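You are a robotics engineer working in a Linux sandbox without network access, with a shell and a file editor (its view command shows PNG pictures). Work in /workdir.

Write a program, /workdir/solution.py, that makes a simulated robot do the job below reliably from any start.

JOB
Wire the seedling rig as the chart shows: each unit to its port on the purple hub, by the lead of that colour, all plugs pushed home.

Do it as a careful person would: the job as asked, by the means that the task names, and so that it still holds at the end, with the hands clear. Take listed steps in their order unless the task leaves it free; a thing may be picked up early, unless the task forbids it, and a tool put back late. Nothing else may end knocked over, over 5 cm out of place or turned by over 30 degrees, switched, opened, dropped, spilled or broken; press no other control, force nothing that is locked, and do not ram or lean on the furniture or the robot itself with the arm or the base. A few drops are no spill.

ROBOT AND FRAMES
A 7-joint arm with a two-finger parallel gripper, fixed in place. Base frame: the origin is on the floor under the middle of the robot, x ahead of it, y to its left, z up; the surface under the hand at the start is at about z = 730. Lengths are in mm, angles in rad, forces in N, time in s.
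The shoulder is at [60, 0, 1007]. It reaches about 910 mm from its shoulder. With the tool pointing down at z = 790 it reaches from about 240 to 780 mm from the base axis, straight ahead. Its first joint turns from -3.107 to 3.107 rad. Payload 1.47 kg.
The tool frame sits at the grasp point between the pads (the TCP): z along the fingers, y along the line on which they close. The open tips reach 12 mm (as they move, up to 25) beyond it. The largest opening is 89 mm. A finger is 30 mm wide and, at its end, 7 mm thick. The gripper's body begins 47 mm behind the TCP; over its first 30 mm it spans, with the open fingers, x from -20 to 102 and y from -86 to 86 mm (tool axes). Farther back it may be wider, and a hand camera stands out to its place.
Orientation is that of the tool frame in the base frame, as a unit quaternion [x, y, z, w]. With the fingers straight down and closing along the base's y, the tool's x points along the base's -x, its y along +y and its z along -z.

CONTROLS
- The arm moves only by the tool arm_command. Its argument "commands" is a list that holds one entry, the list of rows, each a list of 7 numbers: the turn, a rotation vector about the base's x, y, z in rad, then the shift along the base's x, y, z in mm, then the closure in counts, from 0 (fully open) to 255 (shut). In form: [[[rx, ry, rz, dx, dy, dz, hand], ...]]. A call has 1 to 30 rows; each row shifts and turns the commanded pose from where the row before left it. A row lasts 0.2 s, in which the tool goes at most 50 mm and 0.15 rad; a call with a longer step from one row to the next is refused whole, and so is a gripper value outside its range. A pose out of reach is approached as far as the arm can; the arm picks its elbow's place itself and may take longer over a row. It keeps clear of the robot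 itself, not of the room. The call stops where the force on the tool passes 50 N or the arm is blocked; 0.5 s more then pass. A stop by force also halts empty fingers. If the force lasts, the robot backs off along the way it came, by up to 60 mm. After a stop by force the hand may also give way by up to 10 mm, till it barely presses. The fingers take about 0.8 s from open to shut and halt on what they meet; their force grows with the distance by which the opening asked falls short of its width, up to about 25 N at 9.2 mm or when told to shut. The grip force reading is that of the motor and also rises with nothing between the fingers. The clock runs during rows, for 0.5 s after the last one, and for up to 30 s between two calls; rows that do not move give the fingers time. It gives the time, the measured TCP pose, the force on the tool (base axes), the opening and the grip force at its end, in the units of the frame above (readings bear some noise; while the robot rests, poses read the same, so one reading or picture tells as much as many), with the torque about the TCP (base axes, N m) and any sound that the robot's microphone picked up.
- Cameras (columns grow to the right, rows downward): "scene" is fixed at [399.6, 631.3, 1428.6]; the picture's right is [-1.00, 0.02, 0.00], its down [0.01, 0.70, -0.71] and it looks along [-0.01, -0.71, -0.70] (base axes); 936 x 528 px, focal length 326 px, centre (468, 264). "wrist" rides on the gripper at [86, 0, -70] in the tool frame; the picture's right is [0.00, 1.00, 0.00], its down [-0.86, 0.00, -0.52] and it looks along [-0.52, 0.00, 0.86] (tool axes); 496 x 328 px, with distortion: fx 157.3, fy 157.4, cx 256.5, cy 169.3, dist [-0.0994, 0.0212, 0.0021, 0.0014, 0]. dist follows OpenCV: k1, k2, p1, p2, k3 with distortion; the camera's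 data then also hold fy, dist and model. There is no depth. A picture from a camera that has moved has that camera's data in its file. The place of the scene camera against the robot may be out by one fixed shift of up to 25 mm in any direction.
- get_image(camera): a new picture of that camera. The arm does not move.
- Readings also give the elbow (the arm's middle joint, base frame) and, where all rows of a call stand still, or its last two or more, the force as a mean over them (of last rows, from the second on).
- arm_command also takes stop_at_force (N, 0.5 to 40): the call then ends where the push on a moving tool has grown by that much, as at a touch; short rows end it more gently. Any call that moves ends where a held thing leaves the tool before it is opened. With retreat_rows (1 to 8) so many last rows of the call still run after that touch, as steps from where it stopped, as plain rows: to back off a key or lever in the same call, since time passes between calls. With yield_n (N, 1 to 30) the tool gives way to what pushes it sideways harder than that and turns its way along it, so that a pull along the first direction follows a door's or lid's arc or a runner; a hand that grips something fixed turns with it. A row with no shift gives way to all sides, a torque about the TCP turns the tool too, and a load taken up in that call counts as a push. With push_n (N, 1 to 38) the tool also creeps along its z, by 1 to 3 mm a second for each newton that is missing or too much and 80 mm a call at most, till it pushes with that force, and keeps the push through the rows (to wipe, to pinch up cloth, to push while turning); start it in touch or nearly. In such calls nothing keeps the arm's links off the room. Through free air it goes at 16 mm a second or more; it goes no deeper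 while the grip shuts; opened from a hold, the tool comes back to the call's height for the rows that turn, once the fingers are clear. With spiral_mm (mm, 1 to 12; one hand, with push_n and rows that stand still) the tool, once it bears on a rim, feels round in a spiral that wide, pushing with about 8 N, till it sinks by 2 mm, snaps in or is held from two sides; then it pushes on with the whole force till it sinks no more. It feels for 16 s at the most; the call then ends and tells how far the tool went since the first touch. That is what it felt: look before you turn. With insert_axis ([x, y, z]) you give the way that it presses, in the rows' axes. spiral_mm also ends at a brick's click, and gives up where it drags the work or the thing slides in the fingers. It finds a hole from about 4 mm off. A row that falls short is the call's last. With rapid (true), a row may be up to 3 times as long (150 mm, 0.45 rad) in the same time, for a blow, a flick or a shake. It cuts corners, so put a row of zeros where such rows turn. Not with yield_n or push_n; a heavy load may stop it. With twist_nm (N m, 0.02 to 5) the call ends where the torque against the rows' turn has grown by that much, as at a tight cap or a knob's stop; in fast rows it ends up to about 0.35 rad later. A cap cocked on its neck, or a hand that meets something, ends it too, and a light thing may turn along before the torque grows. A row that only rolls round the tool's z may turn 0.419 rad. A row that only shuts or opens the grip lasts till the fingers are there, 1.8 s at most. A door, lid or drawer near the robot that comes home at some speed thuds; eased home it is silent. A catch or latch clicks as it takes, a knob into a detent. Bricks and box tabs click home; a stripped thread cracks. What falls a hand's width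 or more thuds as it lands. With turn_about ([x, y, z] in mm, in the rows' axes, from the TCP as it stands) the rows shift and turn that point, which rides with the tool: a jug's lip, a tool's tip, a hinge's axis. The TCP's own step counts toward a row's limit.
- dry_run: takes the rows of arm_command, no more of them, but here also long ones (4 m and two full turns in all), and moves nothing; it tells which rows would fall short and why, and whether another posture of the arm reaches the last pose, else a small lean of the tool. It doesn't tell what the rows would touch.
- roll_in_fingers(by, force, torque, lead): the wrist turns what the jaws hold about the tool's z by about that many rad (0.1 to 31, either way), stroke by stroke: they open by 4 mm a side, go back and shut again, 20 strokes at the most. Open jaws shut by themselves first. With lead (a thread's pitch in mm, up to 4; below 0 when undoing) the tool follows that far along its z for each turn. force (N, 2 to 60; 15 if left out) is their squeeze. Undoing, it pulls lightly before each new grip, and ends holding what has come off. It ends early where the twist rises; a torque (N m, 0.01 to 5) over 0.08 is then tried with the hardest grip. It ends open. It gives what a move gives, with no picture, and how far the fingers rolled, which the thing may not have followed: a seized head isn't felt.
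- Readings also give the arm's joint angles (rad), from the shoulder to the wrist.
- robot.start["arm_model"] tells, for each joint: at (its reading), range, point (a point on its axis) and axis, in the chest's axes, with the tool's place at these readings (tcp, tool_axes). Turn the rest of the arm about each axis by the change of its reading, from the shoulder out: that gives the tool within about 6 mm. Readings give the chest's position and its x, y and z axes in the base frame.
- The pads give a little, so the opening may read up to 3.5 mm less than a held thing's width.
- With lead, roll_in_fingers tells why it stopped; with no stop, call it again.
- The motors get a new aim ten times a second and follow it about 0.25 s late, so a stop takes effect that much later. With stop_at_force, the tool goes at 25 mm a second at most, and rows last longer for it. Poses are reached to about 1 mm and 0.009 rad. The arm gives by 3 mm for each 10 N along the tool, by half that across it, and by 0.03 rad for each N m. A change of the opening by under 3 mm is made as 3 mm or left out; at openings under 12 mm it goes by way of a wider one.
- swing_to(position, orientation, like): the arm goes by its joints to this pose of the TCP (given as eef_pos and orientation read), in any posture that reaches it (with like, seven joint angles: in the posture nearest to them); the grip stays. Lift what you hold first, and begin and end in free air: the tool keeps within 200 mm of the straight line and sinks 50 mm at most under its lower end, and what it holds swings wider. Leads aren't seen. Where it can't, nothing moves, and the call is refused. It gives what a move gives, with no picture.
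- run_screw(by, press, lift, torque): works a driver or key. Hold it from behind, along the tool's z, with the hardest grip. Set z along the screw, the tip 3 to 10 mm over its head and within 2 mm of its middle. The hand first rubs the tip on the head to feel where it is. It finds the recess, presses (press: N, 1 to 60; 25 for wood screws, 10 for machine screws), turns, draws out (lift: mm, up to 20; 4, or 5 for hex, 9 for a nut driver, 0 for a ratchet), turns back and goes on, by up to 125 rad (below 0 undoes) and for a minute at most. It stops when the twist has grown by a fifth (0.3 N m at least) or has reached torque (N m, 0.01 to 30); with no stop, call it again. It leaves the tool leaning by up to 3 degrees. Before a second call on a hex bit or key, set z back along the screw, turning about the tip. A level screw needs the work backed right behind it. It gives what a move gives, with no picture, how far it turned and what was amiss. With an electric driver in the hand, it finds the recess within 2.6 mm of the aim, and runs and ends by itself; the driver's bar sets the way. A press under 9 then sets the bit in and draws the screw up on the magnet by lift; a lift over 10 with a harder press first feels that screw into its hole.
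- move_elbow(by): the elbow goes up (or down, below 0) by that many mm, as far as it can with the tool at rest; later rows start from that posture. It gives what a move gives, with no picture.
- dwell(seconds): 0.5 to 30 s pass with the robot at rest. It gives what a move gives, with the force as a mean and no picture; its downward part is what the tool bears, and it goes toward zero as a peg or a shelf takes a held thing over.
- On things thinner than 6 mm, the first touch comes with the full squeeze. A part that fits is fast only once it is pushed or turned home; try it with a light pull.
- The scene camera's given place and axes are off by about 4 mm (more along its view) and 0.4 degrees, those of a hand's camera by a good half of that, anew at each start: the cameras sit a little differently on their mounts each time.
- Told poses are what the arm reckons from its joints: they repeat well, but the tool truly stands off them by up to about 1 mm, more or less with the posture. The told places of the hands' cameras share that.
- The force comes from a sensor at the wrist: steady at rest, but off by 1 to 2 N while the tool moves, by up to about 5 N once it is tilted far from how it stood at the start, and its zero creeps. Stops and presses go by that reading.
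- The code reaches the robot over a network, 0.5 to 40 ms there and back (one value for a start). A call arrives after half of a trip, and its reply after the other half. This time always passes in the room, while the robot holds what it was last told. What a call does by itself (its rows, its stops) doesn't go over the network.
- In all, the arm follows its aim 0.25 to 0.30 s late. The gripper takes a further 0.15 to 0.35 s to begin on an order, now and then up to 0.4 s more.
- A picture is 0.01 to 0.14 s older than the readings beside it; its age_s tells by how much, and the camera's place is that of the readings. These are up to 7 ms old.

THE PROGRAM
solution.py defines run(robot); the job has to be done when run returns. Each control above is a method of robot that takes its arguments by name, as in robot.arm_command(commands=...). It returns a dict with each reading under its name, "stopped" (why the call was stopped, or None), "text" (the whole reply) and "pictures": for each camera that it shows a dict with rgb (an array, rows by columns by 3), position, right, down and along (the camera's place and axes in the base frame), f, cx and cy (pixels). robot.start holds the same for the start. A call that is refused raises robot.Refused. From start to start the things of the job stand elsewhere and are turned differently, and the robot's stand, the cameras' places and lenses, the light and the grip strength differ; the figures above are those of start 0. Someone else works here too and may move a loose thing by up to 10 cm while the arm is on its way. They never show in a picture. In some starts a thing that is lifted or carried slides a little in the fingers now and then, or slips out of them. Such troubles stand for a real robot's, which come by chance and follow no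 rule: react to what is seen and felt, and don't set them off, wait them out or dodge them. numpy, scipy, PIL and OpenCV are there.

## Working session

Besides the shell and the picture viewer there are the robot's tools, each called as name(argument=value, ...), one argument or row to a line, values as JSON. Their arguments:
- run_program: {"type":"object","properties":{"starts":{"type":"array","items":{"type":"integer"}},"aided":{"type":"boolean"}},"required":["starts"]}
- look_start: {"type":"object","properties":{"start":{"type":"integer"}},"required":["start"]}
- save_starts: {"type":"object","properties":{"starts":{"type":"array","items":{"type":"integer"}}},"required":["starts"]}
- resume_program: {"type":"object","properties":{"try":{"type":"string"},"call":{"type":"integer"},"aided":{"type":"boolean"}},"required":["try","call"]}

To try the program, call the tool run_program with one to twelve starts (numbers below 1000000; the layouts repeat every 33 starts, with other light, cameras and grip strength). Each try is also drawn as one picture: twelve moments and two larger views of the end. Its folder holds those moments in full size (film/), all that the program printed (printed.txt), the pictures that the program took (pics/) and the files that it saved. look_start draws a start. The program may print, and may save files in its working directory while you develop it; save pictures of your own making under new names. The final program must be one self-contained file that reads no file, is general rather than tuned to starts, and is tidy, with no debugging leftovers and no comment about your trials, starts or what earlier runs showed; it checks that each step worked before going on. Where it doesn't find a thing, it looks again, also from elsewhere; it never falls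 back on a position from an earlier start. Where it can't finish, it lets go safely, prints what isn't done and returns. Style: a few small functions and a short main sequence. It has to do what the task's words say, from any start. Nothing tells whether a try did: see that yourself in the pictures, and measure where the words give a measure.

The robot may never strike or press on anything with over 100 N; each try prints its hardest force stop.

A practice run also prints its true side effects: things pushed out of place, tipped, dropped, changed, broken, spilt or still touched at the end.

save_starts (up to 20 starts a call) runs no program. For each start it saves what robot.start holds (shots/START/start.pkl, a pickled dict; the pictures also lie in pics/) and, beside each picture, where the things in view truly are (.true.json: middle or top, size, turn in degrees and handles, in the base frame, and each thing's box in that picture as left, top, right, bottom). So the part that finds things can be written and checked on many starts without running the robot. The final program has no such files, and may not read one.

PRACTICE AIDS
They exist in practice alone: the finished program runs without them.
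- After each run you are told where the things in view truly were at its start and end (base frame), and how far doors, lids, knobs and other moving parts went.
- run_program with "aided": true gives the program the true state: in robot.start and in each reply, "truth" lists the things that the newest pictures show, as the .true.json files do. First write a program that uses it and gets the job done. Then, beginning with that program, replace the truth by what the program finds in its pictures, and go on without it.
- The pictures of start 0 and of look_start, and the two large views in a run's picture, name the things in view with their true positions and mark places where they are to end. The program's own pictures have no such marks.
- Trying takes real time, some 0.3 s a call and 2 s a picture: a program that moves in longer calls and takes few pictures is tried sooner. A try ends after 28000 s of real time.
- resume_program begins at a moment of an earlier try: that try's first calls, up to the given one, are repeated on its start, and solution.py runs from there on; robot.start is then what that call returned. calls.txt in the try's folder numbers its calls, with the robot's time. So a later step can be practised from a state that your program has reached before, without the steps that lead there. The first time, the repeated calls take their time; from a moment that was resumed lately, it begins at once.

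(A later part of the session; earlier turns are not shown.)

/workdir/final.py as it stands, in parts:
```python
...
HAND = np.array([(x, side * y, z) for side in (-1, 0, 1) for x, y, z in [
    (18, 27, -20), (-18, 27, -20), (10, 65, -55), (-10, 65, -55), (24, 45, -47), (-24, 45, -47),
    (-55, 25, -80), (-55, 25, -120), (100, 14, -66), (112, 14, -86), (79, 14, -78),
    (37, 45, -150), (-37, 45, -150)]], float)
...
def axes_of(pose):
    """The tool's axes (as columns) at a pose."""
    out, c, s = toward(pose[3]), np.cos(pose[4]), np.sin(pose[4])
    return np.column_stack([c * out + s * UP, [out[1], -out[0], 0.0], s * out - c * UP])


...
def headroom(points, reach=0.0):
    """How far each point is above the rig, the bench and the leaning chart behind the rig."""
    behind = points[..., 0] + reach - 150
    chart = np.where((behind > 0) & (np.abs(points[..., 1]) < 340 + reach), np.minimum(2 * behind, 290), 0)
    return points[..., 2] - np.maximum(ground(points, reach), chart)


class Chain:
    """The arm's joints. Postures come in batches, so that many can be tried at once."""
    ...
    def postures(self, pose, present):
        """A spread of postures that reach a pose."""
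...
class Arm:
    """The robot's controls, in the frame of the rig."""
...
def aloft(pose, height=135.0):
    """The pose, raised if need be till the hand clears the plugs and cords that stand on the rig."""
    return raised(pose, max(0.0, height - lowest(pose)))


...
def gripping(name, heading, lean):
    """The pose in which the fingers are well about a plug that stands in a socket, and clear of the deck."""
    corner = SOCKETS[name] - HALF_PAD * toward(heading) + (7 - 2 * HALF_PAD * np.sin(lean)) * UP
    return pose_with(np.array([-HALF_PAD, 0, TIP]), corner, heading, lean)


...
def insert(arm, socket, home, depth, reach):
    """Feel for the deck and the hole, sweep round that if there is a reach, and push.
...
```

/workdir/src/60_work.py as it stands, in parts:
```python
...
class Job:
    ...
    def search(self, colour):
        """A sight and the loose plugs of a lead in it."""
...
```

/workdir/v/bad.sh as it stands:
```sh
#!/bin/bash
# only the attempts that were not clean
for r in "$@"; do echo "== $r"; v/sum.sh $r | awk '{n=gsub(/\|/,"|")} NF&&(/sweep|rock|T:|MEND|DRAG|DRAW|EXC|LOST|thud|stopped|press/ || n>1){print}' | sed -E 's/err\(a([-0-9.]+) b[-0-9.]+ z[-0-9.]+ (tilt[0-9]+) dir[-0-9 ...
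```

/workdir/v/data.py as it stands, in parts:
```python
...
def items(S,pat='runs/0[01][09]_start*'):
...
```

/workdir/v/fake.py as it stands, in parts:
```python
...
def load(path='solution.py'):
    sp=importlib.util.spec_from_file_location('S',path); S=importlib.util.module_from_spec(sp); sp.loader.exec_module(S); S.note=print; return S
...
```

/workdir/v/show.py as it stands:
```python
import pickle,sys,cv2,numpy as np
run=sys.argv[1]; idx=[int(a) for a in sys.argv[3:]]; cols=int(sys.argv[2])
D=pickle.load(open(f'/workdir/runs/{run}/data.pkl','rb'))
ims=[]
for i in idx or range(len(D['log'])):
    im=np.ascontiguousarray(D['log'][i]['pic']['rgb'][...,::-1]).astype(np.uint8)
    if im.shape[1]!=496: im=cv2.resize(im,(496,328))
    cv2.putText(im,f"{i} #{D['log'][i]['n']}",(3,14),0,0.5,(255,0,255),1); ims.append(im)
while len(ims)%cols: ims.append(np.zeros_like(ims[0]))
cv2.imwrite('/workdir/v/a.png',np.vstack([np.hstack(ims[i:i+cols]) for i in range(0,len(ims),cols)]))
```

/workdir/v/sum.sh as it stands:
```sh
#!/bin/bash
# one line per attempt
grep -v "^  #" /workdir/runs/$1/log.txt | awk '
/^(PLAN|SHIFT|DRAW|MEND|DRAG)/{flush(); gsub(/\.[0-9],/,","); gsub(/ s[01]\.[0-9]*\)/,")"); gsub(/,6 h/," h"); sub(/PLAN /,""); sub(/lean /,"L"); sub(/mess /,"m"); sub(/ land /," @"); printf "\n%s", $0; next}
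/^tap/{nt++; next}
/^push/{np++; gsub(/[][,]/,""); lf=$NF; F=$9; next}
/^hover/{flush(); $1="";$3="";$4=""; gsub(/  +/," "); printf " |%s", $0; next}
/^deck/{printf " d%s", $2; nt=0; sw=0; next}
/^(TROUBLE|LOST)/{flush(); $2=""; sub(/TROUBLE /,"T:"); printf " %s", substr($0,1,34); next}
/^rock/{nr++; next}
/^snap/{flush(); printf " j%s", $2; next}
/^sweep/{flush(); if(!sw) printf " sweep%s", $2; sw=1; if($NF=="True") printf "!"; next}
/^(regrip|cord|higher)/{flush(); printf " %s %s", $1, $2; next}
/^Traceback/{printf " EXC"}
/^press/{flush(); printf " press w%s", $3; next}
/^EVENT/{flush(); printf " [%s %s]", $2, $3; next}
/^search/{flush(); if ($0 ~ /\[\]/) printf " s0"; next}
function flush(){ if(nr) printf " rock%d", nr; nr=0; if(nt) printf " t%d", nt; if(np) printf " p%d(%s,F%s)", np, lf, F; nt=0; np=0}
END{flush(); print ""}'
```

View /workdir/v/a.png

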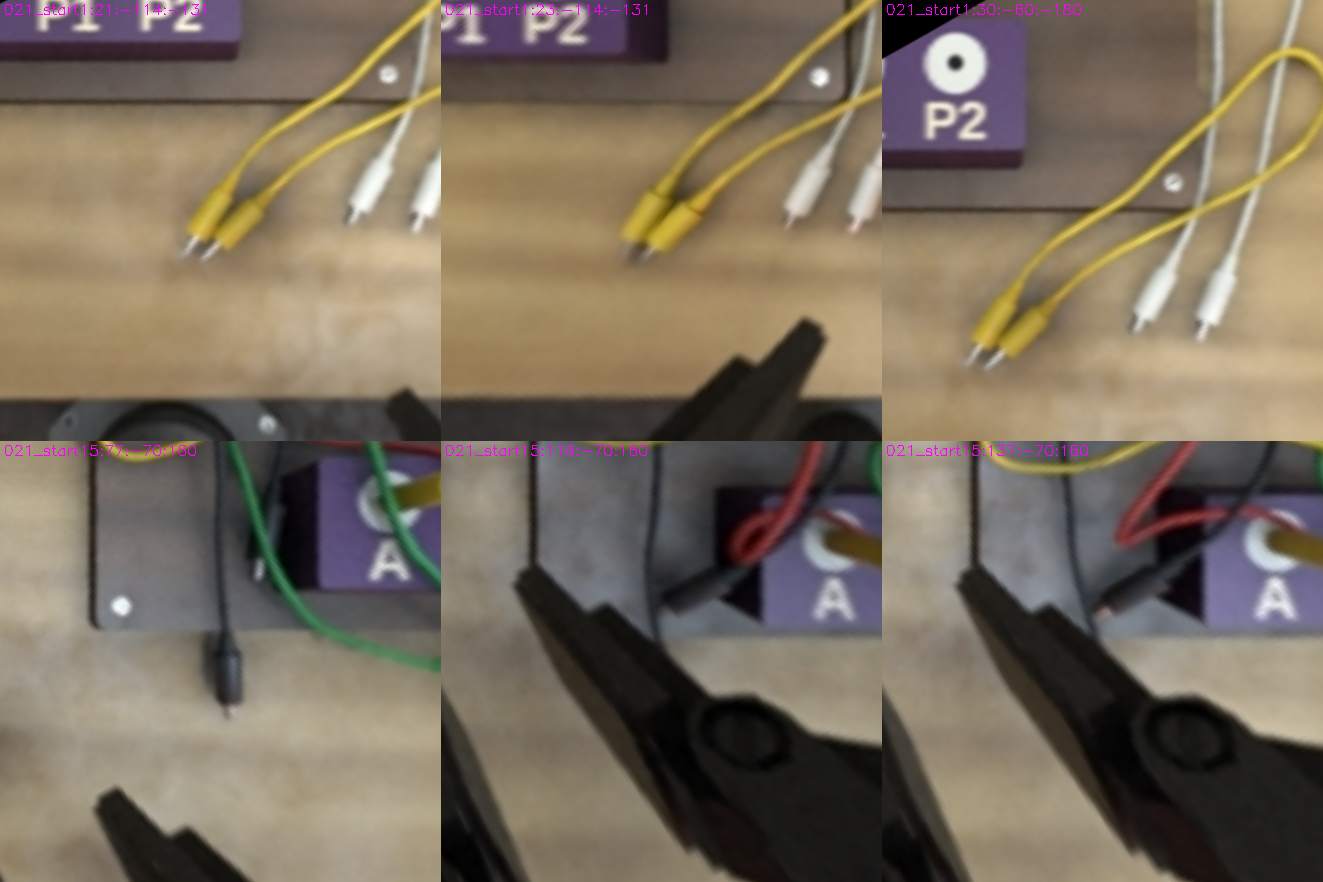

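```bash
cd /workdir && cat > v/t18.py <<'EOF'
import pickle,sys,re,numpy as np,glob,collections
sys.path.insert(0,'/workdir')
import final as S
np.set_printoptions(precision=2,suppress=True,linewidth=150)
def arm_of(s,run='021'):
    st=pickle.load(open(f'/workdir/shots/{s}/start.pkl','rb')); d=pickle.load(open(f'/workdir/runs/{run}_start{s}/data.pkl','rb'))
    class R: start=st
    a=S.Arm(R); a.origin,a.frame=d['origin'],d['frame']; a.chain=S.Chain(st,a.origin,a.frame); return a
if __name__=='__main__':
  for s in (13,16,24,7):
    a=arm_of(s); c=a.chain; print(s,c.shoulder)
    for name in ('LIGHT','SOIL','FAN'):
      for lean in (0,0.2,0.4):
        row=[]
        for heading in (0.0, 0.5, -0.5, 1.2, -1.2, 1.7, -1.7, 2.4, -2.4, np.pi):
            home=S.gripping(name,heading,lean if abs(heading)<1.6 else -lean)
            hr=S.headroom(home[:3]+S.HAND@S.axes_of(home).T,4).min()
            row.append(f"{hr:4.0f}/{len(c.postures(home,a.posture))}/{len(c.postures(S.aloft(home),a.posture))}")
        print(name,lean,' '.join(row))
EOF
python3 v/t18.py; grep -n "can't get" runs/021_start*/log.txt | head
```

```text
13 [-458.7    24.66  276.87]
LIGHT 0    7/0/13    7/0/12    7/0/16    7/0/15    7/0/15    7/0/12    7/0/15    7/0/15    7/0/12    7/0/12
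LIGHT 0.2   44/12/14    7/0/11    7/0/14   -0/0/14   -0/0/14    6/0/8    6/0/12   13/13/14   13/13/16   50/13/13
LIGHT 0.4   49/13/13   32/11/13   32/13/17    5/0/14    5/0/13    3/0/9    3/0/15   17/13/13   17/11/15   57/15/14
SOIL 0    7/0/7    7/0/7    7/0/10    7/0/9    7/0/7    7/0/7    7/0/8    7/0/7    7/0/7    7/0/6
SOIL 0.2   44/12/12    7/0/13    7/0/13   -0/0/16    7/0/7   13/8/8    6/0/12   13/12/13   13/14/15   50/14/15
SOIL 0.4   49/12/11   32/12/11   35/14/15    5/0/16    5/0/6   17/9/8    3/0/14   17/13/12   17/13/14   61/11/16
FAN 0    7/0/7    7/0/9    7/0/7    7/0/7    7/0/9    7/0/6    7/0/10    7/0/7    7/0/6    7/0/7
FAN 0.2   44/11/10    7/0/14    7/0/12    7/0/8   -0/0/14    6/0/7   13/10/10   13/13/16   13/12/7   50/14/15
FAN 0.4   49/12/13   35/15/17   32/14/13    5/0/7    5/0/16    3/0/15   17/10/8   17/14/15   17/15/15   61/14/14
16 [-462.04  -28.19  277.04]
LIGHT 0    7/0/7    7/0/7    7/0/9    7/0/11    7/0/7    7/0/7    7/0/8    7/0/7    7/0/7    7/0/6
LIGHT 0.2   44/12/13    7/0/12    7/0/14   -0/0/15   -0/0/7    6/0/9    6/0/12   13/12/13   13/15/15   50/15/13
LIGHT 0.4   49/11/11   32/12/11   32/14/14    5/0/16    5/0/6    3/0/8    3/0/14   17/11/13   17/12/15   57/12/16
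SOIL 0    7/0/7    7/0/7    7/0/9    7/0/8    7/0/7    7/0/10    7/0/6    7/0/7    7/0/6    7/0/7
SOIL 0.2   44/11/10    7/0/12    7/0/11   -0/0/13    7/0/7   13/9/9    6/0/7   13/12/7   13/13/15   50/14/15
SOIL 0.4   49/11/11   32/13/13   35/11/14    5/0/17    5/0/6   17/9/7    3/0/15   17/13/13   17/14/14   61/13/14
FAN 0    7/0/7    7/0/11    7/0/8    7/0/7    7/0/10    7/0/8    7/0/7    7/0/7    7/0/7    7/0/8
FAN 0.2   44/12/11    7/0/15    7/0/13    7/0/8   -0/0/16    6/0/13   13/9/9   13/15/15   13/12/13   50/15/14
FAN 0.4   49/12/11   35/16/16   32/12/11    5/0/8    5/0/16    3/0/14   17/10/8   17/13/14   17/13/13   61/14/17
24 [-510.48   73.42  277.22]
LIGHT 0    7/0/7    7/0/7    7/0/8    7/0/9    7/0/10    7/0/7    7/0/7    7/0/7    7/0/6    7/0/7
LIGHT 0.2   44/13/14    7/0/15    7/0/13   -0/0/10   -0/0/9    6/0/9    6/0/8   13/13/7   13/15/7   50/16/13
LIGHT 0.4   49/14/14   32/14/15   32/14/15    5/0/10    5/0/8    3/0/10    3/0/10   17/11/13   17/11/15   57/14/16
SOIL 0    7/0/7    7/0/7    7/0/8    7/0/10    7/0/9    7/0/8    7/0/7    7/0/7    7/0/6    7/0/8
SOIL 0.2   44/12/9    7/0/7    7/0/9   -0/0/10    7/0/8   13/8/9    6/0/7   13/7/7   13/14/7   50/14/10
SOIL 0.4   49/14/11   32/12/11   35/13/14    5/0/9    5/0/6   17/9/10    3/0/9   17/13/13   17/13/14   61/16/13
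FAN 0    7/0/8    7/0/10    7/0/7    7/0/8    7/0/8    7/0/6    7/0/9    7/0/6    7/0/6    7/0/6
FAN 0.2   44/8/8    7/0/8    7/0/7    7/0/7   -0/0/9    6/0/7   13/9/8   13/6/8   13/7/7   50/5/6
FAN 0.4   49/14/15   35/8/9   32/12/14    5/0/7    5/0/9    3/0/8   17/8/9   17/16/14   17/8/9   61/10/15
7 [-460.66   72.22  277.12]
LIGHT 0    7/0/13    7/0/13    7/0/12    7/0/14    7/0/13    7/0/12    7/0/14    7/0/14    7/0/13    7/0/13
LIGHT 0.2   44/13/13    7/0/12    7/0/13   -0/0/14   -0/0/14    6/0/13    6/0/12   13/13/16   13/14/16   50/14/13
LIGHT 0.4   49/15/14   32/14/16   32/12/15    5/0/14    5/0/13    3/0/14    3/0/15   17/13/13   17/13/14   57/14/14
SOIL 0    7/0/7    7/0/7    7/0/10    7/0/11    7/0/8    7/0/7    7/0/8    7/0/7    7/0/6    7/0/8
SOIL 0.2   44/12/14    7/0/11    7/0/14   -0/0/15    7/0/13   13/15/8    6/0/12   13/13/14   13/13/15   50/15/13
SOIL 0.4   49/13/11   32/11/13   35/12/15    5/0/17    5/0/13   17/8/9    3/0/15   17/12/13   17/12/14   61/16/14
FAN 0    7/0/7    7/0/10    7/0/7    7/0/7    7/0/10    7/0/6    7/0/9    7/0/7    7/0/7    7/0/7
FAN 0.2   44/12/10    7/0/10    7/0/13    7/0/8   -0/0/10    6/0/7   13/9/10   13/15/12   13/7/7   50/13/8
FAN 0.4   49/13/15   35/15/17   32/15/14    5/0/7    5/0/17    3/0/13   17/9/10   17/13/15   17/9/9   61/13/15
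runs/021_start13/log.txt:2342:TROUBLE red the hand can't get at the socket
runs/021_start13/log.txt:2349:TROUBLE yellow the hand can't get at the socket
runs/021_start13/log.txt:2356:TROUBLE green the hand can't get at the socket
runs/021_start13/log.txt:2363:TROUBLE white the hand can't get at the socket
runs/021_start13/log.txt:2370:TROUBLE blue the hand can't get at the socket
runs/021_start13/log.txt:2377:TROUBLE red the hand can't get at the socket
runs/021_start13/log.txt:2384:TROUBLE yellow the hand can't get at the socket
runs/021_start13/log.txt:2391:TROUBLE green the hand can't get at the socket
runs/021_start13/log.txt:2398:TROUBLE white the hand can't get at the socket
runs/021_start13/log.txt:2405:TROUBLE blue the hand can't get at the socket
```

```bash
cd /workdir && W=700 v/bad.sh 021_start16 021_start24 | grep -a "==\|LIGHT"; cat v/zoom.py
```

```text
== 021_start16
yellow LIGHT (-171,-85 h-1.96) L58 m0.07 @0 | 22 tilt1 d-0.6 rock8 t1 p31(3.9,F17.6) [snap] p1(3.4,F18.3) j0.5 rg12.2 [pop] | 23 tilt0 d-0.9 t1 sweep12 t1 p22(3.7,F21.7) rg12.2 p17(5.2,F22.8) | 24 tilt6 d-1.2 t2 sweep25! rock1 t1 p26(3.5,F16.9) [snap] p1(3.3,F18.7) j0.3 rg12.2 [pop] | 25 tilt1 d-0.3 t1 sweep40 t1 p21(3.9,F21.3) rg12.2 p14(6.3,F18.6) [snap] p1(5.6,F19.6) j0.7 [pop]
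MEND LIGHT
DRAW OUT yellow LIGHT -260.0 False T: the hand can't get at the socke
DRAW OUT yellow LIGHT -260.0 False T: the hand can't get at the socke
DRAW OUT yellow LIGHT -260.0 False T: the hand can't get at the socke
== 021_start24
yellow LIGHT (-103,-181 h-1.86) L45 @0 | 22 tilt1 d-0.3 t1 p22(2.2,F20.5) rg12.0 p12(6.0,F20.4) | 23 tilt3 d-0.2 t1 sweep12 rock1 t1 p23(4.4,F21.0) rg12.0 p14(5.8,F21.0) | 24 tilt4 d-0.2 t2 sweep25 rock2 t1 p21(3.8,F17.3) [snap] p1(3.6,F19.4) j0.2 rg12.0 [pop] | 25 tilt1 d-0.3 t1 sweep40! rock1 t1 p23(4.0,F21.8) rg12.0 p14(5.0,F20.2) T: the hand can't get at the socke
DRAW OUT yellow LIGHT 260.0 False T: the hand can't get at the socke
import pickle,sys,cv2,numpy as np
sys.path.insert(0,'/workdir')
import final as S
# zoom.py RUN:idx:SOCKET ...
ims=[]
for a in sys.argv[1:]:
    run,i,n=a.split(':'); D=pickle.load(open(f'/workdir/runs/{run}/data.pkl','rb')); e=D['log'][int(i)]
    v=S.View(e['pic'],D['origin'],D['frame'],D['mount'] if e['cam']=='wrist' else np.zeros(6))
    c,r=v.project(S.SOCKETS[n]+[0,0,8]); h=40
    im=cv2.getRectSubPix(np.ascontiguousarray(e['pic']['rgb'][...,::-1]).astype(np.uint8),(2*h,2*h),(float(c),float(r)))
    im=cv2.resize(im,(330,330),interpolation=cv2.INTER_CUBIC); cv2.putText(im,a[4:],(3,14),0,0.5,(255,0,255),1); ims.append(im)
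while len(ims)%3: ims.append(np.zeros_like(ims[0]))
cv2.imwrite('/workdir/v/a.png',np.vstack([np.hstack(ims[i:i+3]) for i in range(0,len(ims),3)]))
```

```bash
cd /workdir && python3 v/show.py 021_start16 3 22 23 24 25 26 27 && cp v/a.png v/b.png && python3 v/show.py 021_start24 3 22 23 24 25 26 27 && python3 -c "
import cv2,numpy as np
cv2.imwrite('/workdir/v/a.png',np.vstack([cv2.imread('/workdir/v/b.png'),cv2.imread('/workdir/v/a.png')]))"
```

```text
(no output)
```

View /workdir/v/a.png

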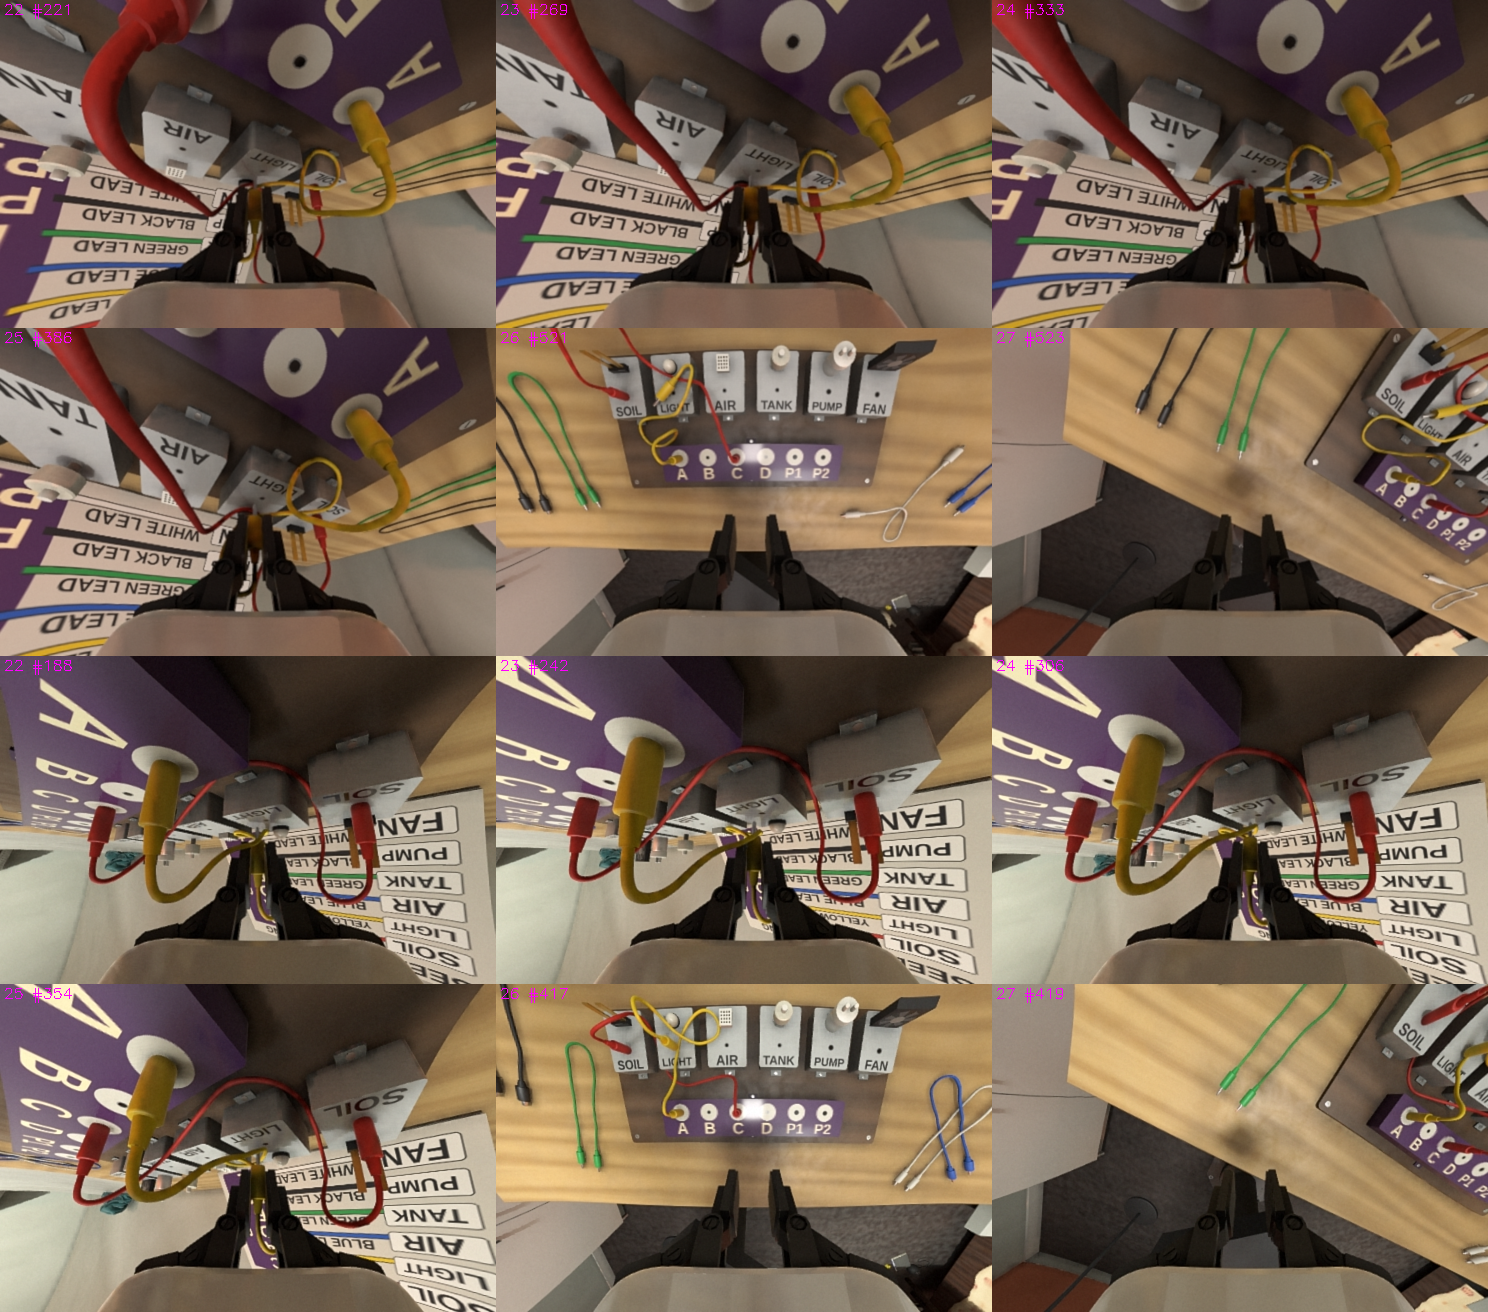

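```bash
cd /workdir && for r in runs/016_start* runs/021_start*; do v/sum.sh $(basename $r); done | awk '/\|/{name=($1=="DRAW")?"re-"$4:$2; n=gsub(/\|/,"|"); if(n>4)n=4; c[name]++; h[name,n]++} END{for(k in c) printf "%-8s n=%d  1:%d 2:%d 3:%d 4+:%d\n",k,c[k],h[k,1],h[k,2],h[k,3],h[k,4]}' | sort; for r in runs/021_start*; do echo -n "$r "; grep -a "^  #" $r/log.txt | grep real | tail -1 | awk '{for(i=1;i<NF;i++) if($i=="t"||$i=="real") printf "%s=%s ",$i,$(i+1); print $1}'; done
```

```text
A        n=24  1:22 2:2 3:0 4+:0
AIR      n=25  1:23 2:2 3:0 4+:0
B        n=24  1:22 2:0 3:1 4+:1
C        n=24  1:23 2:1 3:0 4+:0
D        n=24  1:21 2:2 3:0 4+:1
FAN      n=29  1:26 2:3 3:0 4+:0
LIGHT    n=23  1:21 2:0 3:0 4+:2
P1       n=29  1:29 2:0 3:0 4+:0
P2       n=27  1:25 2:2 3:0 4+:0
PUMP     n=27  1:27 2:0 3:0 4+:0
SOIL     n=24  1:23 2:0 3:0 4+:1
TANK     n=24  1:20 2:4 3:0 4+:0
re-A     n=5  1:4 2:0 3:1 4+:0
re-B     n=4  1:3 2:0 3:0 4+:1
re-C     n=5  1:5 2:0 3:0 4+:0
re-D     n=1  1:1 2:0 3:0 4+:0
re-P1    n=9  1:7 2:2 3:0 4+:0
re-P2    n=9  1:4 2:4 3:0 4+:1
runs/021_start1 t=1305.2 real=2536 #1029
runs/021_start12 t=1002.7 real=1644 #765
runs/021_start13 t=1830.1 real=3016 #1496
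runs/021_start15 t=1624.8 real=2561 #1164
runs/021_start16 t=1383.7 real=2244 #1144
runs/021_start17 t=1289.8 real=1973 #958
runs/021_start21 t=1023.4 real=1627 #810
runs/021_start24 t=2066.0 real=3601 #1524
runs/021_start3 t=931.2 real=1423 #724
runs/021_start31 t=979.9 real=1466 #742
runs/021_start5 t=1244.7 real=2131 #977
runs/021_start7 t=1873.3 real=2718 #1393
```

```bash
cd /workdir && W=900 v/bad.sh 021_start7 021_start24 021_start13 | cut -c1-330 | grep -av "can't get at" | head -70
```

```text
== 021_start7
red SOIL (-45,266 h1.70) L52 m0.21 @0 | 13 tilt15 d3.5 rock16 t4 p25(8.8,F5.5) T: the pin sticks in the mouth of  s0+ LOST 
DRAW OUT red C 282.0 True higher 0.5 [pop] [thud] T: the lead was lost or caught on 
red SOIL (-155,240 h1.63) L58 @0 T: the hand is not where it was se
red SOIL (-76,293 h-0.89) L58 m0.02 @0 T: the hand is not where it was se
red SOIL (-126,300 h-0.89) L58 m0.05 @0 T: the hand is not where it was se
SHIFT red SOIL (-122,301 h-0.29) L17 m0.12 T: the fingers did not shut on the
red SOIL (-104,319 h-0.54) L58 m0.17 @0 T: the hand is not where it was se
yellow A (-130,-208 h2.24) L58 @-150.0 | 36 tilt4 d2.3 rock1 t6 p14(6.8,F13.4) [snap] p1(3.0,F8.4) j3.7
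green TANK (-146,264 h1.86) L58 @0 | 46 tilt1 d1.6 t1 p21(4.2,F20.6) rg11.9 p15(5.7,F20.9) | 47 tilt5 d-0.9 t2 sweep12 rock1 t1 p19(6.4,F18.8) [snap] p1(2.4,F14.1) j3.9
white P1 (-122,-297 h-2.73) L58 @-326.0 | 51  d1.8 rock1 t3 p21(1.3,F21.3) rg11.9 p11(5.2,F16.3) [snap] p1(1.4,F11.8) j3.8
white FAN (-169,-277 h-2.46) L52 @0 | 54  d1.1 rock1 t1 p17(6.2,F15.5) [snap] p1(2.4,F12.4) j3.8
blue D (-25,-433 h-2.53) L45 m0.01 @-282.0 | 58 tilt1 d-0.5 rock7 t1 p25(4.7,F14.8) [snap] p1(0.9,F9.2) j3.8
black P2 (-89,428 h-2.99) L45 @150.0 | 65 tilt0 d0.9 rock3 t1 p21(1.2,F24.4) rg11.9 p10(4.2,F19.7) [snap] p1(0.6,F14.0) j3.6
black PUMP (-139,-5 h2.12) L52 m0.01 @0 | 68 tilt3 d-3.1 rock16 t1 p22(8.3,F5.4) T: the pin sticks in the mouth of 
black PUMP (-131,-10 h1.28) L58 @0 | 71 tilt0 d2.0 rock2 t6 p23(0.6,F20.8) rg11.9 p10(5.8,F14.2) [snap] p1(1.9,F10.3) j3.9
red SOIL (-115,242 h1.14) L58 @0 T: the hand is not where it was se
red SOIL (-126,265 h0.92) L52 @0 T: the hand is not where it was se s0+ LOST 
DRAW OUT red C -238.0 True higher 0.4 T: the fingers did not shut on the s0+ LOST 
DRAW OUT red C -238.0 True higher -0.4 T: the fingers did not shut on the s0+ LOST 
DRAW OUT red C -238.0 True higher -0.1 T: the fingers did not shut on the s0+ LOST 
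DRAW OUT red C -238.0 True higher 0.0 T: the fingers did not shut on the s0+ LOST 
DRAW OUT red C 282.0 True higher -0.4 T: the fingers did not shut on the s0+ LOST 
DRAW OUT red C -238.0 True higher -0.6 T: the fingers did not shut on the s0+ LOST 
DRAW OUT red C 282.0 True higher 0.2 T: the fingers did not shut on the s0+ LOST 
DRAW OUT red C -238.0 True higher 0.0 T: the fingers did not shut on the s0+ LOST 
DRAW OUT red C 282.0 True higher -0.2 T: the fingers did not shut on the s0+ LOST 
DRAW OUT red C -238.0 True higher -0.1 T: the fingers did not shut on the s0+ LOST 
DRAW OUT red C 282.0 True higher -0.5 T: the fingers did not shut on the s0+ LOST 
DRAW OUT red C -238.0 True higher -0.6 T: the fingers did not shut on the s0+ LOST 
DRAW OUT red C 282.0 True higher 0.1 T: the fingers did not shut on the s0+ LOST 
DRAW OUT red C -238.0 True higher -0.1 T: the fingers did not shut on the s0+ LOST 
DRAW OUT red C 282.0 True higher -0.3 T: the fingers did not shut on the s0+ LOST 
DRAW OUT red C -238.0 True higher 0.1 T: the fingers did not shut on the s0+ LOST 
DRAW OUT red C 282.0 True higher 0.4 T: the fingers did not shut on the s0+ LOST 
DRAW OUT red C -238.0 True higher 0.3 T: the fingers did not shut on the s0+ LOST 
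DRAW OUT red C 282.0 True higher -0.2 T: the fingers did not shut on the s0+ LOST 
DRAW OUT red C -238.0 True higher -0.3 T: the fingers did not shut on the s0+ LOST 
DRAW OUT red C 282.0 True higher -0.4 T: the fingers did not shut on the s0+ LOST 
DRAW OUT red C -238.0 True higher -0.6 T: the fingers did not shut on the s0+ LOST 
DRAW OUT red C 282.0 True higher -0.1 T: the fingers did not shut on the s0+ LOST 
DRAW OUT red C -238.0 True higher -0.4 T: the fingers did not shut on the s0+ LOST 
DRAW OUT red C 282.0 True higher -0.6 T: the fingers did not shut on the s0+ LOST 
DRAW OUT red C -238.0 True higher -0.5 T: the fingers did not shut on the s0+ LOST 
DRAW OUT red C 282.0 True higher 0.0 T: the fingers did not shut on the
== 021_start24
yellow LIGHT (-103,-181 h-1.86) L45 @0 | 22 tilt1 d-0.3 t1 p22(2.2,F20.5) rg12.0 p12(6.0,F20.4) | 23 tilt3 d-0.2 t1 sweep12 rock1 t1 p23(4.4,F21.0) rg12.0 p14(5.8,F21.0) | 24 tilt4 d-0.2 t2 sweep25 rock2 t1 p21(3.8,F17.3) [snap] p1(3.6,F19.4) j0.2 rg12.0 [pop] | 25 tilt1 d-0.3 t1 sweep40! rock1 t1 p23(4.0,F21.8) rg12.0 p14(5.0,F
green B (-94,321 h2.92) L58 @326.0 | 29 tilt1 d-0.3 t1 p15(6.3,F14.6) [snap] p1(2.4,F8.5) j3.9 s0+ LOST 
DRAW OUT green B -194.0 True higher -0.2 [pop] | 33 tilt1 d-0.0 t1 p17(6.5,F14.2) [snap] p1(2.7,F8.4) j3.8
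white P1 (-143,-349 h2.62) L30 @194.0 | 40  d1.2 rock1 t5 p17(7.2,F21.9) rg12.0 p10(5.2,F14.3) [snap] p1(2.5,F13.2) j2.7 s0+ LOST 
DRAW OUT white P1 194.0 True higher 1.2 [pop] | 45  d2.2 rock1 t2 p20(3.7,F20.7) rg12.0 p10(5.1,F14.9) [snap] p1(5.0,F16.8) j0.1 [pop] | 46  d-11.8 T: the plug sits wrong in the fing
white P1 (-117,-56 h-1.70) L58 m0.06 @194.0 | 49  d4.2 rock2 t1 p16(6.4,F15.2) [snap] p1(2.5,F10.3) j3.9 s0+ LOST 
DRAW OUT white P1 194.0 True higher 0.5 [pop] | 54  d-6.8 T: the plug sits wrong in the fing s0+
white P1 (-187,200 h2.07) L58 m0.06 @-326.0 | 63  d1.8 rock1 t2 p15(6.6,F15.0) [snap] p1(3.4,F14.2) j3.2 s0+ LOST 
DRAW OUT white P1 -326.0 True higher -0.3 [stopped] [pop] T: the lead was lost or caught on 
MEND P1 press w0.0 s0+ LOST 
DRAG white 76 (-144,-206 h-1.31) cord 2.9 s0 s0
white P1 (-117,93 h2.61) L38 m0.3 @-326.0 T: something lies under the finger s0+ LOST 
DRAG white 90 (-125,243 h-1.57) cord 2.5 s0+
white P1 (-171,75 h-0.81) L52 m0.32 @-326.0 | 96  d-0.3 rock1 t1 p13(6.4,F14.5) [snap] p1(2.8,F10.9) j3.6 s0
black P2 (-26,347 h-3.01) L30 @150.0 | 110 tilt0 d0.4 rock1 t1 p17(4.7,F21.1) rg12.0 p9(5.2,F15.3) [snap] p1(1.3,F9.8) j3.9
black PUMP (-120,137 h2.10) L45 @0 | 115 tilt2 d-0.3 rock8 t1 p30(1.2,F21.5) rg12.0 p10(5.3,F14.4) [snap] p1(1.5,F10.6) j3.8
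white FAN (-152,-194 h1.39) L58 m0.2 @0 | 120  d0.7 t28 T: the pin did not find the hole s0 s0
white FAN (-131,-202 h-1.81) L58 m0.11 @0 T: the plug doesn't lie where it d s0 s0
SHIFT white FAN (-131,-202 h-1.81) L17 m0.11 s0+ LOST 
DRAW OUT white P1 194.0 True higher 0.1 [pop] | 133  d0.7 rock2 t6 p22(4.3,F20.6) rg12.0 p15(5.9,F20.3) | 134  d-2.1 EXC EXC t2
== 021_start13
red C (-125,136 h-2.59) L52 @282.0 | 10 tilt2 d-2.2 rock8 t19 p23(5.8,F14.4) [snap] p1(2.3,F8.0) j3.5 s0+ LOST 
DRAW OUT red C 282.0 True higher 0.5 [pop] | 14 tilt4 d-3.1 rock1 t1 p16(5.9,F14.9) [snap] p1(2.1,F8.9) j3.8 s0+ LOST 
DRAW OUT red C -238.0 True higher 0.2 [pop] | 18 tilt1 d0.6 t1 p16(6.1,F14.2) [snap] p1(2.2,F8.0) j3.9
```

```bash
cd /workdir && for r in runs/021_start*; do awk -v R=$(basename $r) '/^search/{ if ($0 ~ /\[\]/) { if(!m) m=$0 } else m=""} /^LOST/{ if(m && m!=last) {print R, m; last=m}; m=""} /^(PLAN|SHIFT)/{m=""}' $r/log.txt; done | grep -v "start1 \|start7 " | cut -c1-150
```

```text
021_start13 search red 11 [-130.0, 282.0] [] 
021_start13 search red 15 [-130.0, 282.0] [] 
021_start13 search white 42 [-130.0, 194.0] [] 
021_start13 search black 64 [-130.0, 150.0] [] 
021_start15 search red 11 [-130.0, 282.0] [] T(-140,257,6 t90)
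021_start15 search green 33 [-148.0, 348.0] [] T(-75,32,6 t90) T(-68,4,9 t73)
021_start15 search black 68 [-52.0, 309.0] [] T(-9,149,18 t90) T(-77,160,8 t77)
021_start15 search black 150 [-130.0, -370.0] [] T(-207,-146,-106 t17)
021_start17 search white 38 [-130.0, 194.0] [] 
021_start24 search green 30 [-130.0, 326.0] [] 
021_start24 search white 41 [-130.0, 194.0] [] 
021_start24 search white 50 [-130.0, 194.0] [] 
021_start24 search white 64 [-130.0, -326.0] [] 
021_start24 search white 67 [-130.0, -326.0] [] 
021_start24 search white 81 [-118.0, 94.0] [] 
021_start24 search white 129 [-155.0, 150.0] [] 
021_start3 search yellow 18 [-130.0, -150.0] [] 
```

```bash
cd /workdir && python3 - <<'EOF'
import pickle,cv2,numpy as np
L=[('021_start13',11),('021_start13',15),('021_start13',42),('021_start13',64),('021_start15',11),('021_start15',33),('021_start17',38),('021_start24',30),('021_start24',41),('021_start24',50),('021_start3',18),('021_start5',51)]
ims=[]
for run,i in L:
    D=pickle.load(open(f'runs/{run}/data.pkl','rb'))
    im=np.ascontiguousarray(D['log'][i]['pic']['rgb'][...,::-1]).astype(np.uint8)
    cv2.putText(im,f"{run[4:]} {i}",(3,14),0,0.5,(255,0,255),1); ims.append(im)
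cv2.imwrite('v/a.png',np.vstack([np.hstack(ims[i:i+3]) for i in range(0,12,3)]))
EOF
```

```text
(no output)
```

View /workdir/v/a.png

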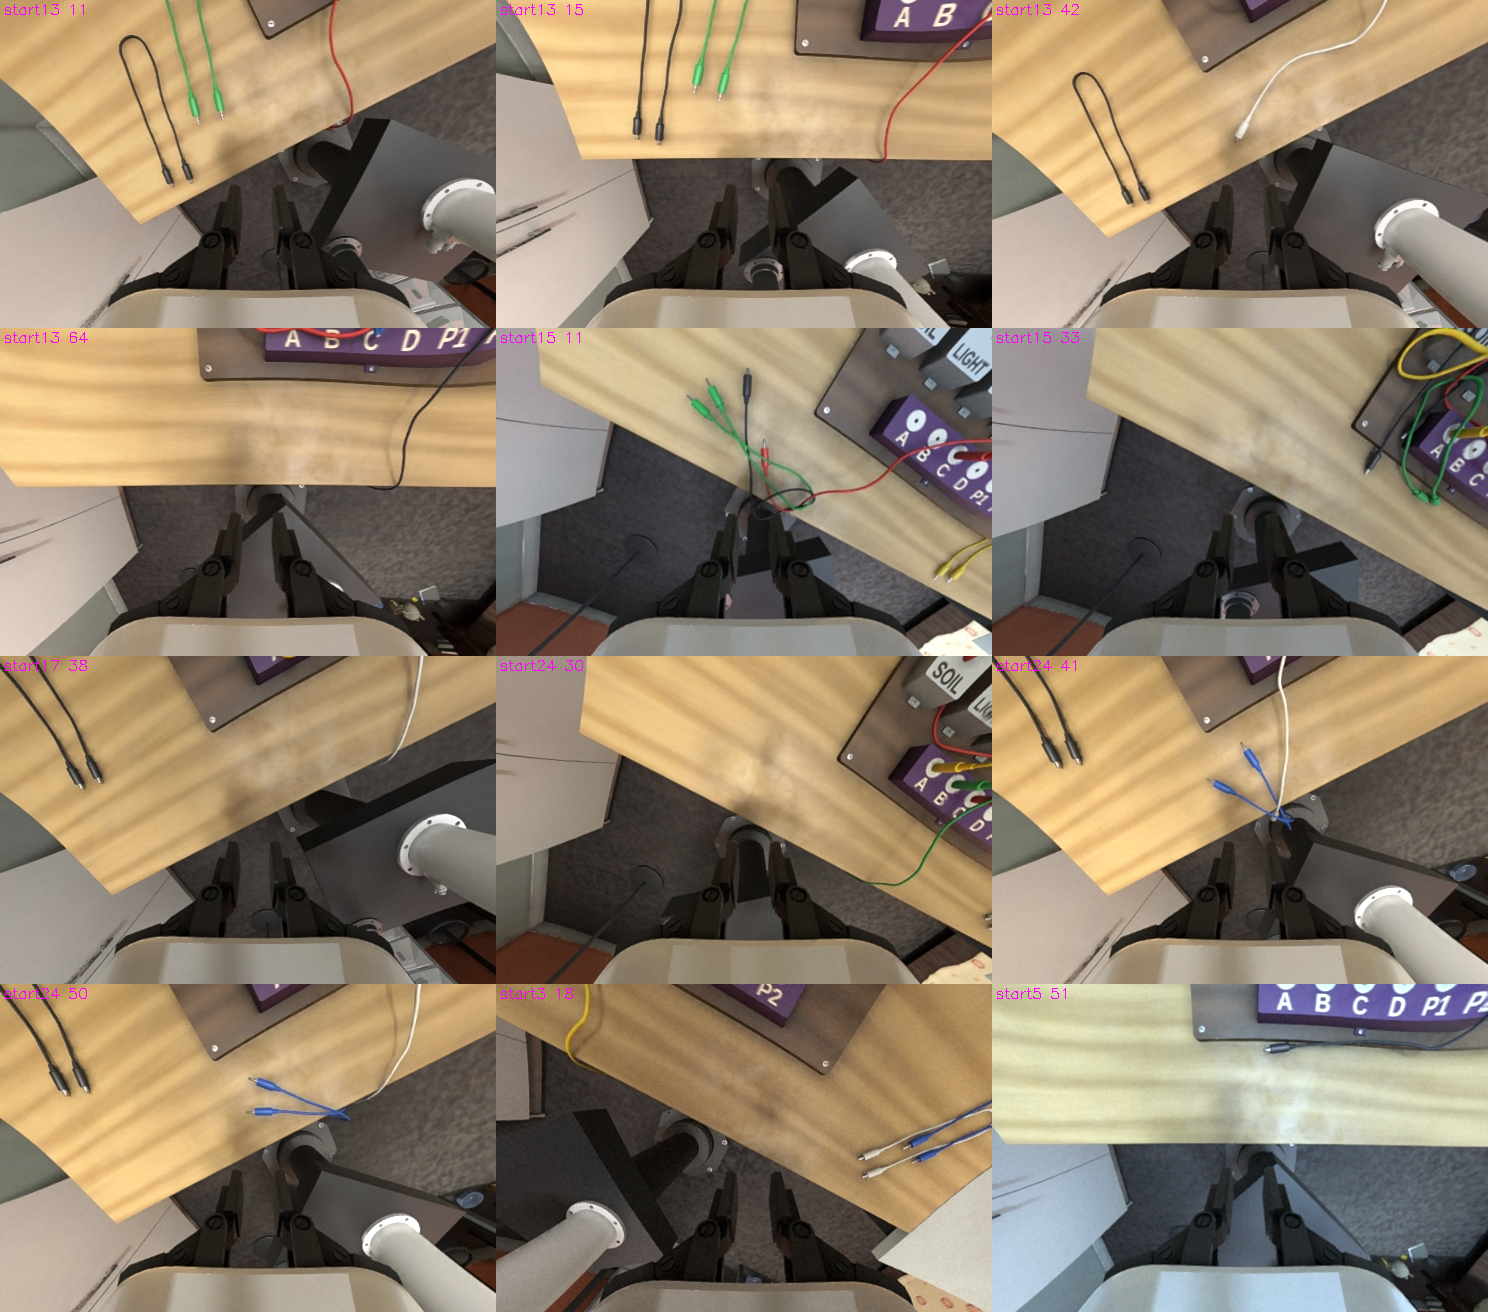

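```bash
cd /workdir && cat > v/t19.py <<'EOF'
import sys,re,glob,numpy as np
np.set_printoptions(precision=2,suppress=True,linewidth=150)
rows=[]
P=re.compile(r"\((-?\d+\.\d),(-?\d+\.\d),(\d+) h(-?\d\.\d+)")
for run in sorted(sum((glob.glob(f'/workdir/runs/{n}_start*') for n in sys.argv[1:]),[])):
    want=None; last=[]; fresh={}
    for l in open(run+'/log.txt'):
        w=l.split()
        if l.startswith('PLAN') and float(w[-1])!=0:
            p=[float(v) for v in P.search(l).groups()]
            o=[q for q in last if abs(q[0]-p[0])+abs(q[1]-p[1])>3]
            hand=0
            if o:
                d=np.array(o[0][:2])-p[:2]; hand=np.sign(np.cos(p[3])*d[1]-np.sin(p[3])*d[0])
            want=dict(col=w[1],name=w[2],y=float(w[-1]),hand=hand,lean=float(w[w.index('lean')+1]),h0=p[3],run=run[14:],first=w[1] not in fresh); fresh[w[1]]=1
        elif l.startswith(('SHIFT','DRAG')): fresh[w[1]]=1; want=None
        elif l.startswith(('TROUBLE','DRAW')): want=None
        elif l.startswith('hang') and want: want['hang']=[float(x) for x in re.search(r'\[(.*?)\]',l)[1].split(',')]
        elif l.startswith('hover') and want: want['home']=float(re.search(r'\[(.*?),',l)[1])
        elif l.startswith('search'):
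            last=[[float(v) for v in m] for m in P.findall(l)]
            if want and w[1]==want['col'] and 'hang' in want:
                m=re.search(r'T\((-?\d+),(-?\d+),(-?\d+)',l)
                if last: want['at']=last[0]
                elif m and int(m[3])>0: want['at']=[float(m[1]),float(m[2]),float(m[3]),9]
                else: want['at']=[-215,np.nan,0,9]
                rows.append(want); want=None
if __name__=='__main__':
    print(len(rows))
    R=[r for r in rows if r['hand']]
    x=np.array([r['at'][0] for r in R]); hx=np.array([r['hang'][0] for r in R]); hh=np.array([r['hang'][3] for r in R]); hand=np.array([r['hand'] for r in R]); side=np.sign([r['y'] for r in R])
    hl=np.array([r['hang'][4] for r in R]); home=np.array([r.get('home',np.pi) for r in R])
    F={'1':np.ones(len(R)),'hx':hx+150,'cos':np.cos(hh),'sin*hand':np.sin(hh)*hand,'hand*side':hand*side,'sin*side':np.sin(hh)*side,'cos*hand*side':np.cos(hh)*hand*side,'lean':hl}
    for keys in (['1','hx'],['1','hx','cos'],['1','hx','cos','sin*hand'],list(F)):
        A=np.column_stack([F[k] for k in keys]); c=np.linalg.lstsq(A,x,rcond=None)[0]
        print(len(R),dict(zip(keys,c.round(2))),'res',(x-A@c).std().round(1))
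    print(np.histogram(np.cos(hh),[-1,-.5,0,.5,1])[0])
EOF
python3 v/t19.py 016 021; grep -c "^hang" runs/016_start1*/log.txt | head -2; sed -n '/^def hoisting/,/^def lifting/p' src_v4/50_plan.py
```

```text
148
125 {'1': np.float64(-114.84), 'hx': np.float64(0.26)} res 34.5
125 {'1': np.float64(-126.69), 'hx': np.float64(0.81), 'cos': np.float64(-48.74)} res 33.1
125 {'1': np.float64(-124.3), 'hx': np.float64(0.87), 'cos': np.float64(-47.3), 'sin*hand': np.float64(-12.31)} res 31.5
125 {'1': np.float64(-124.03), 'hx': np.float64(0.86), 'cos': np.float64(-46.11), 'sin*hand': np.float64(-10.06), 'hand*side': np.float64(7.06), 'sin*side': np.float64(-2.15), 'cos*hand*side': np.float64(21.18), 'lean': np.float64(-9.14)} res 30.7
[88 37  0  0]
runs/016_start1/log.txt:8
runs/016_start12/log.txt:8
def hoisting(landing, facing=np.pi):
    """The stage that lifts a whole lead clear of the others and trails its loose end to a place on the strip."""
    def ways(pose):
        side, y = np.sign(landing[1]), landing[1]
        turns = [wrap(facing + skew - pose[3]) + laps * np.pi for skew in (-1.5, -0.8, 0.8, 1.5) for laps in (-2, 0, 2)]
        options = itertools.product(sorted(turns, key=abs)[:8], (0.0, 0.6), (0.0, 0.5, -0.6))
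        for by, share, lean in sorted(options, key=lambda option: np.abs(option) @ (0.4, 2, 1)):
            x, heading = STRIP + 55 * min(np.cos(pose[3] + by), 0), pose[3] + by
            hang = np.array([x, y + side * 80, HANG, heading, lean])
            top = np.r_[pose[:2] + share * (hang - pose)[:2], HANG, pose[3] + by / 2, lean]
            yield [raised(pose, 15), top, hang, np.array([x, y + side * 20, HANG - 110, heading, lean]),
                   np.array([x, y - side * 240, HANG - 210, heading, lean])]
    return ways


def lifting(name):
```

```bash
cd /workdir && cat > v/t20.py <<'EOF'
import sys; sys.argv=['','016','021']
sys.path.insert(0,'/workdir/v')
from t19 import *
import collections
G=collections.defaultdict(list)
for r in rows:
    h=r['hang'][3]; side=np.sign(r['y'])
    rel=round(float(np.arctan2(np.sin(h-np.pi),np.cos(h-np.pi))*side),1)
    G[(rel,int(r['hand']*side))].append(r['at'][0]-r['hang'][0])
for k in sorted(G):
    v=np.array(G[k]); print(k,len(v),'dx mean',v.mean().round(),'sd',v.std().round(),np.sort(v).round().astype(int))
G=collections.defaultdict(list)
for r in rows:
    G[(r['name'],r['y'])].append(r['at'][0]-r['hang'][0]+48*np.cos(r['hang'][3]))
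for k in sorted(G):
    v=np.array(G[k]); print(k,len(v),'dx mean',v.mean().round(),'sd',v.std().round())
G=collections.defaultdict(list)
for r in rows: G[r['run'].split('start')[1]].append(r['at'][0]-r['hang'][0]+48*np.cos(r['hang'][3]))
print({k:(int(np.mean(v)),int(np.std(v))) for k,v in G.items()})
EOF
python3 v/t20.py
```

```text
(-1.5, -1) 5 dx mean -1.0 sd 32.0 [-52 -20   6  23  38]
(-1.5, 0) 5 dx mean 30.0 sd 34.0 [-8 10 25 33 93]
(-1.5, 1) 5 dx mean 24.0 sd 6.0 [13 24 25 26 31]
(-0.8, -1) 29 dx mean 81.0 sd 29.0 [ 20  36  36  41  52  56  60  68  71  71  72  74  74  76  76  79  82  87  87  89  95  97 100 106 108 125 128 130 146]
(-0.8, 0) 5 dx mean 22.0 sd 34.0 [-47  35  37  41  42]
(-0.8, 1) 26 dx mean 44.0 sd 37.0 [-48 -23 -23  14  19  23  26  29  31  33  34  38  42  45  46  55  64  64  68  71  77  84  89  92  95  99]
(0.7, -1) 2 dx mean 17.0 sd 42.0 [-24  59]
(0.7, 1) 1 dx mean 81.0 sd 0.0 [81]
(0.8, -1) 15 dx mean 56.0 sd 18.0 [ 8 36 42 44 48 59 59 61 62 62 63 67 68 74 88]
(0.8, 0) 5 dx mean 49.0 sd 37.0 [-23  49  66  73  79]
(0.8, 1) 15 dx mean 65.0 sd 26.0 [ 41  41  47  49  51  51  53  55  56  64  65  66  82 115 132]
(1.4, -1) 1 dx mean 24.0 sd 0.0 [24]
(1.4, 1) 1 dx mean 26.0 sd 0.0 [26]
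(1.5, -1) 16 dx mean 21.0 sd 34.0 [-52 -50  -1   3   6  15  18  22  27  29  41  42  49  58  67  68]
(1.5, 0) 8 dx mean -0.0 sd 32.0 [-52 -51  -8   7   7  28  32  34]
(1.5, 1) 9 dx mean 46.0 sd 20.0 [14 22 33 38 42 53 64 67 75]
('A', -150.0) 23 dx mean 32.0 sd 33.0
('B', -194.0) 17 dx mean 37.0 sd 21.0
('B', 326.0) 7 dx mean 24.0 sd 43.0
('C', -238.0) 5 dx mean 28.0 sd 18.0
('C', 282.0) 19 dx mean 23.0 sd 33.0
('D', -282.0) 4 dx mean 32.0 sd 21.0
('D', 238.0) 20 dx mean 18.0 sd 17.0
('P1', -326.0) 2 dx mean -32.0 sd 23.0
('P1', 194.0) 26 dx mean 17.0 sd 48.0
('P2', -370.0) 1 dx mean -53.0 sd 0.0
('P2', 150.0) 24 dx mean 29.0 sd 31.0
{'0': (32, 20), '1': (18, 20), '12': (18, 17), '14': (17, 21), '15': (26, 44), '21': (30, 20), '24': (-1, 37), '3': (33, 32), '30': (17, 19), '31': (39, 25), '5': (38, 46), '7': (27, 32), '13': (13, 50), '16': (36, 31), '17': (17, 36)}
```

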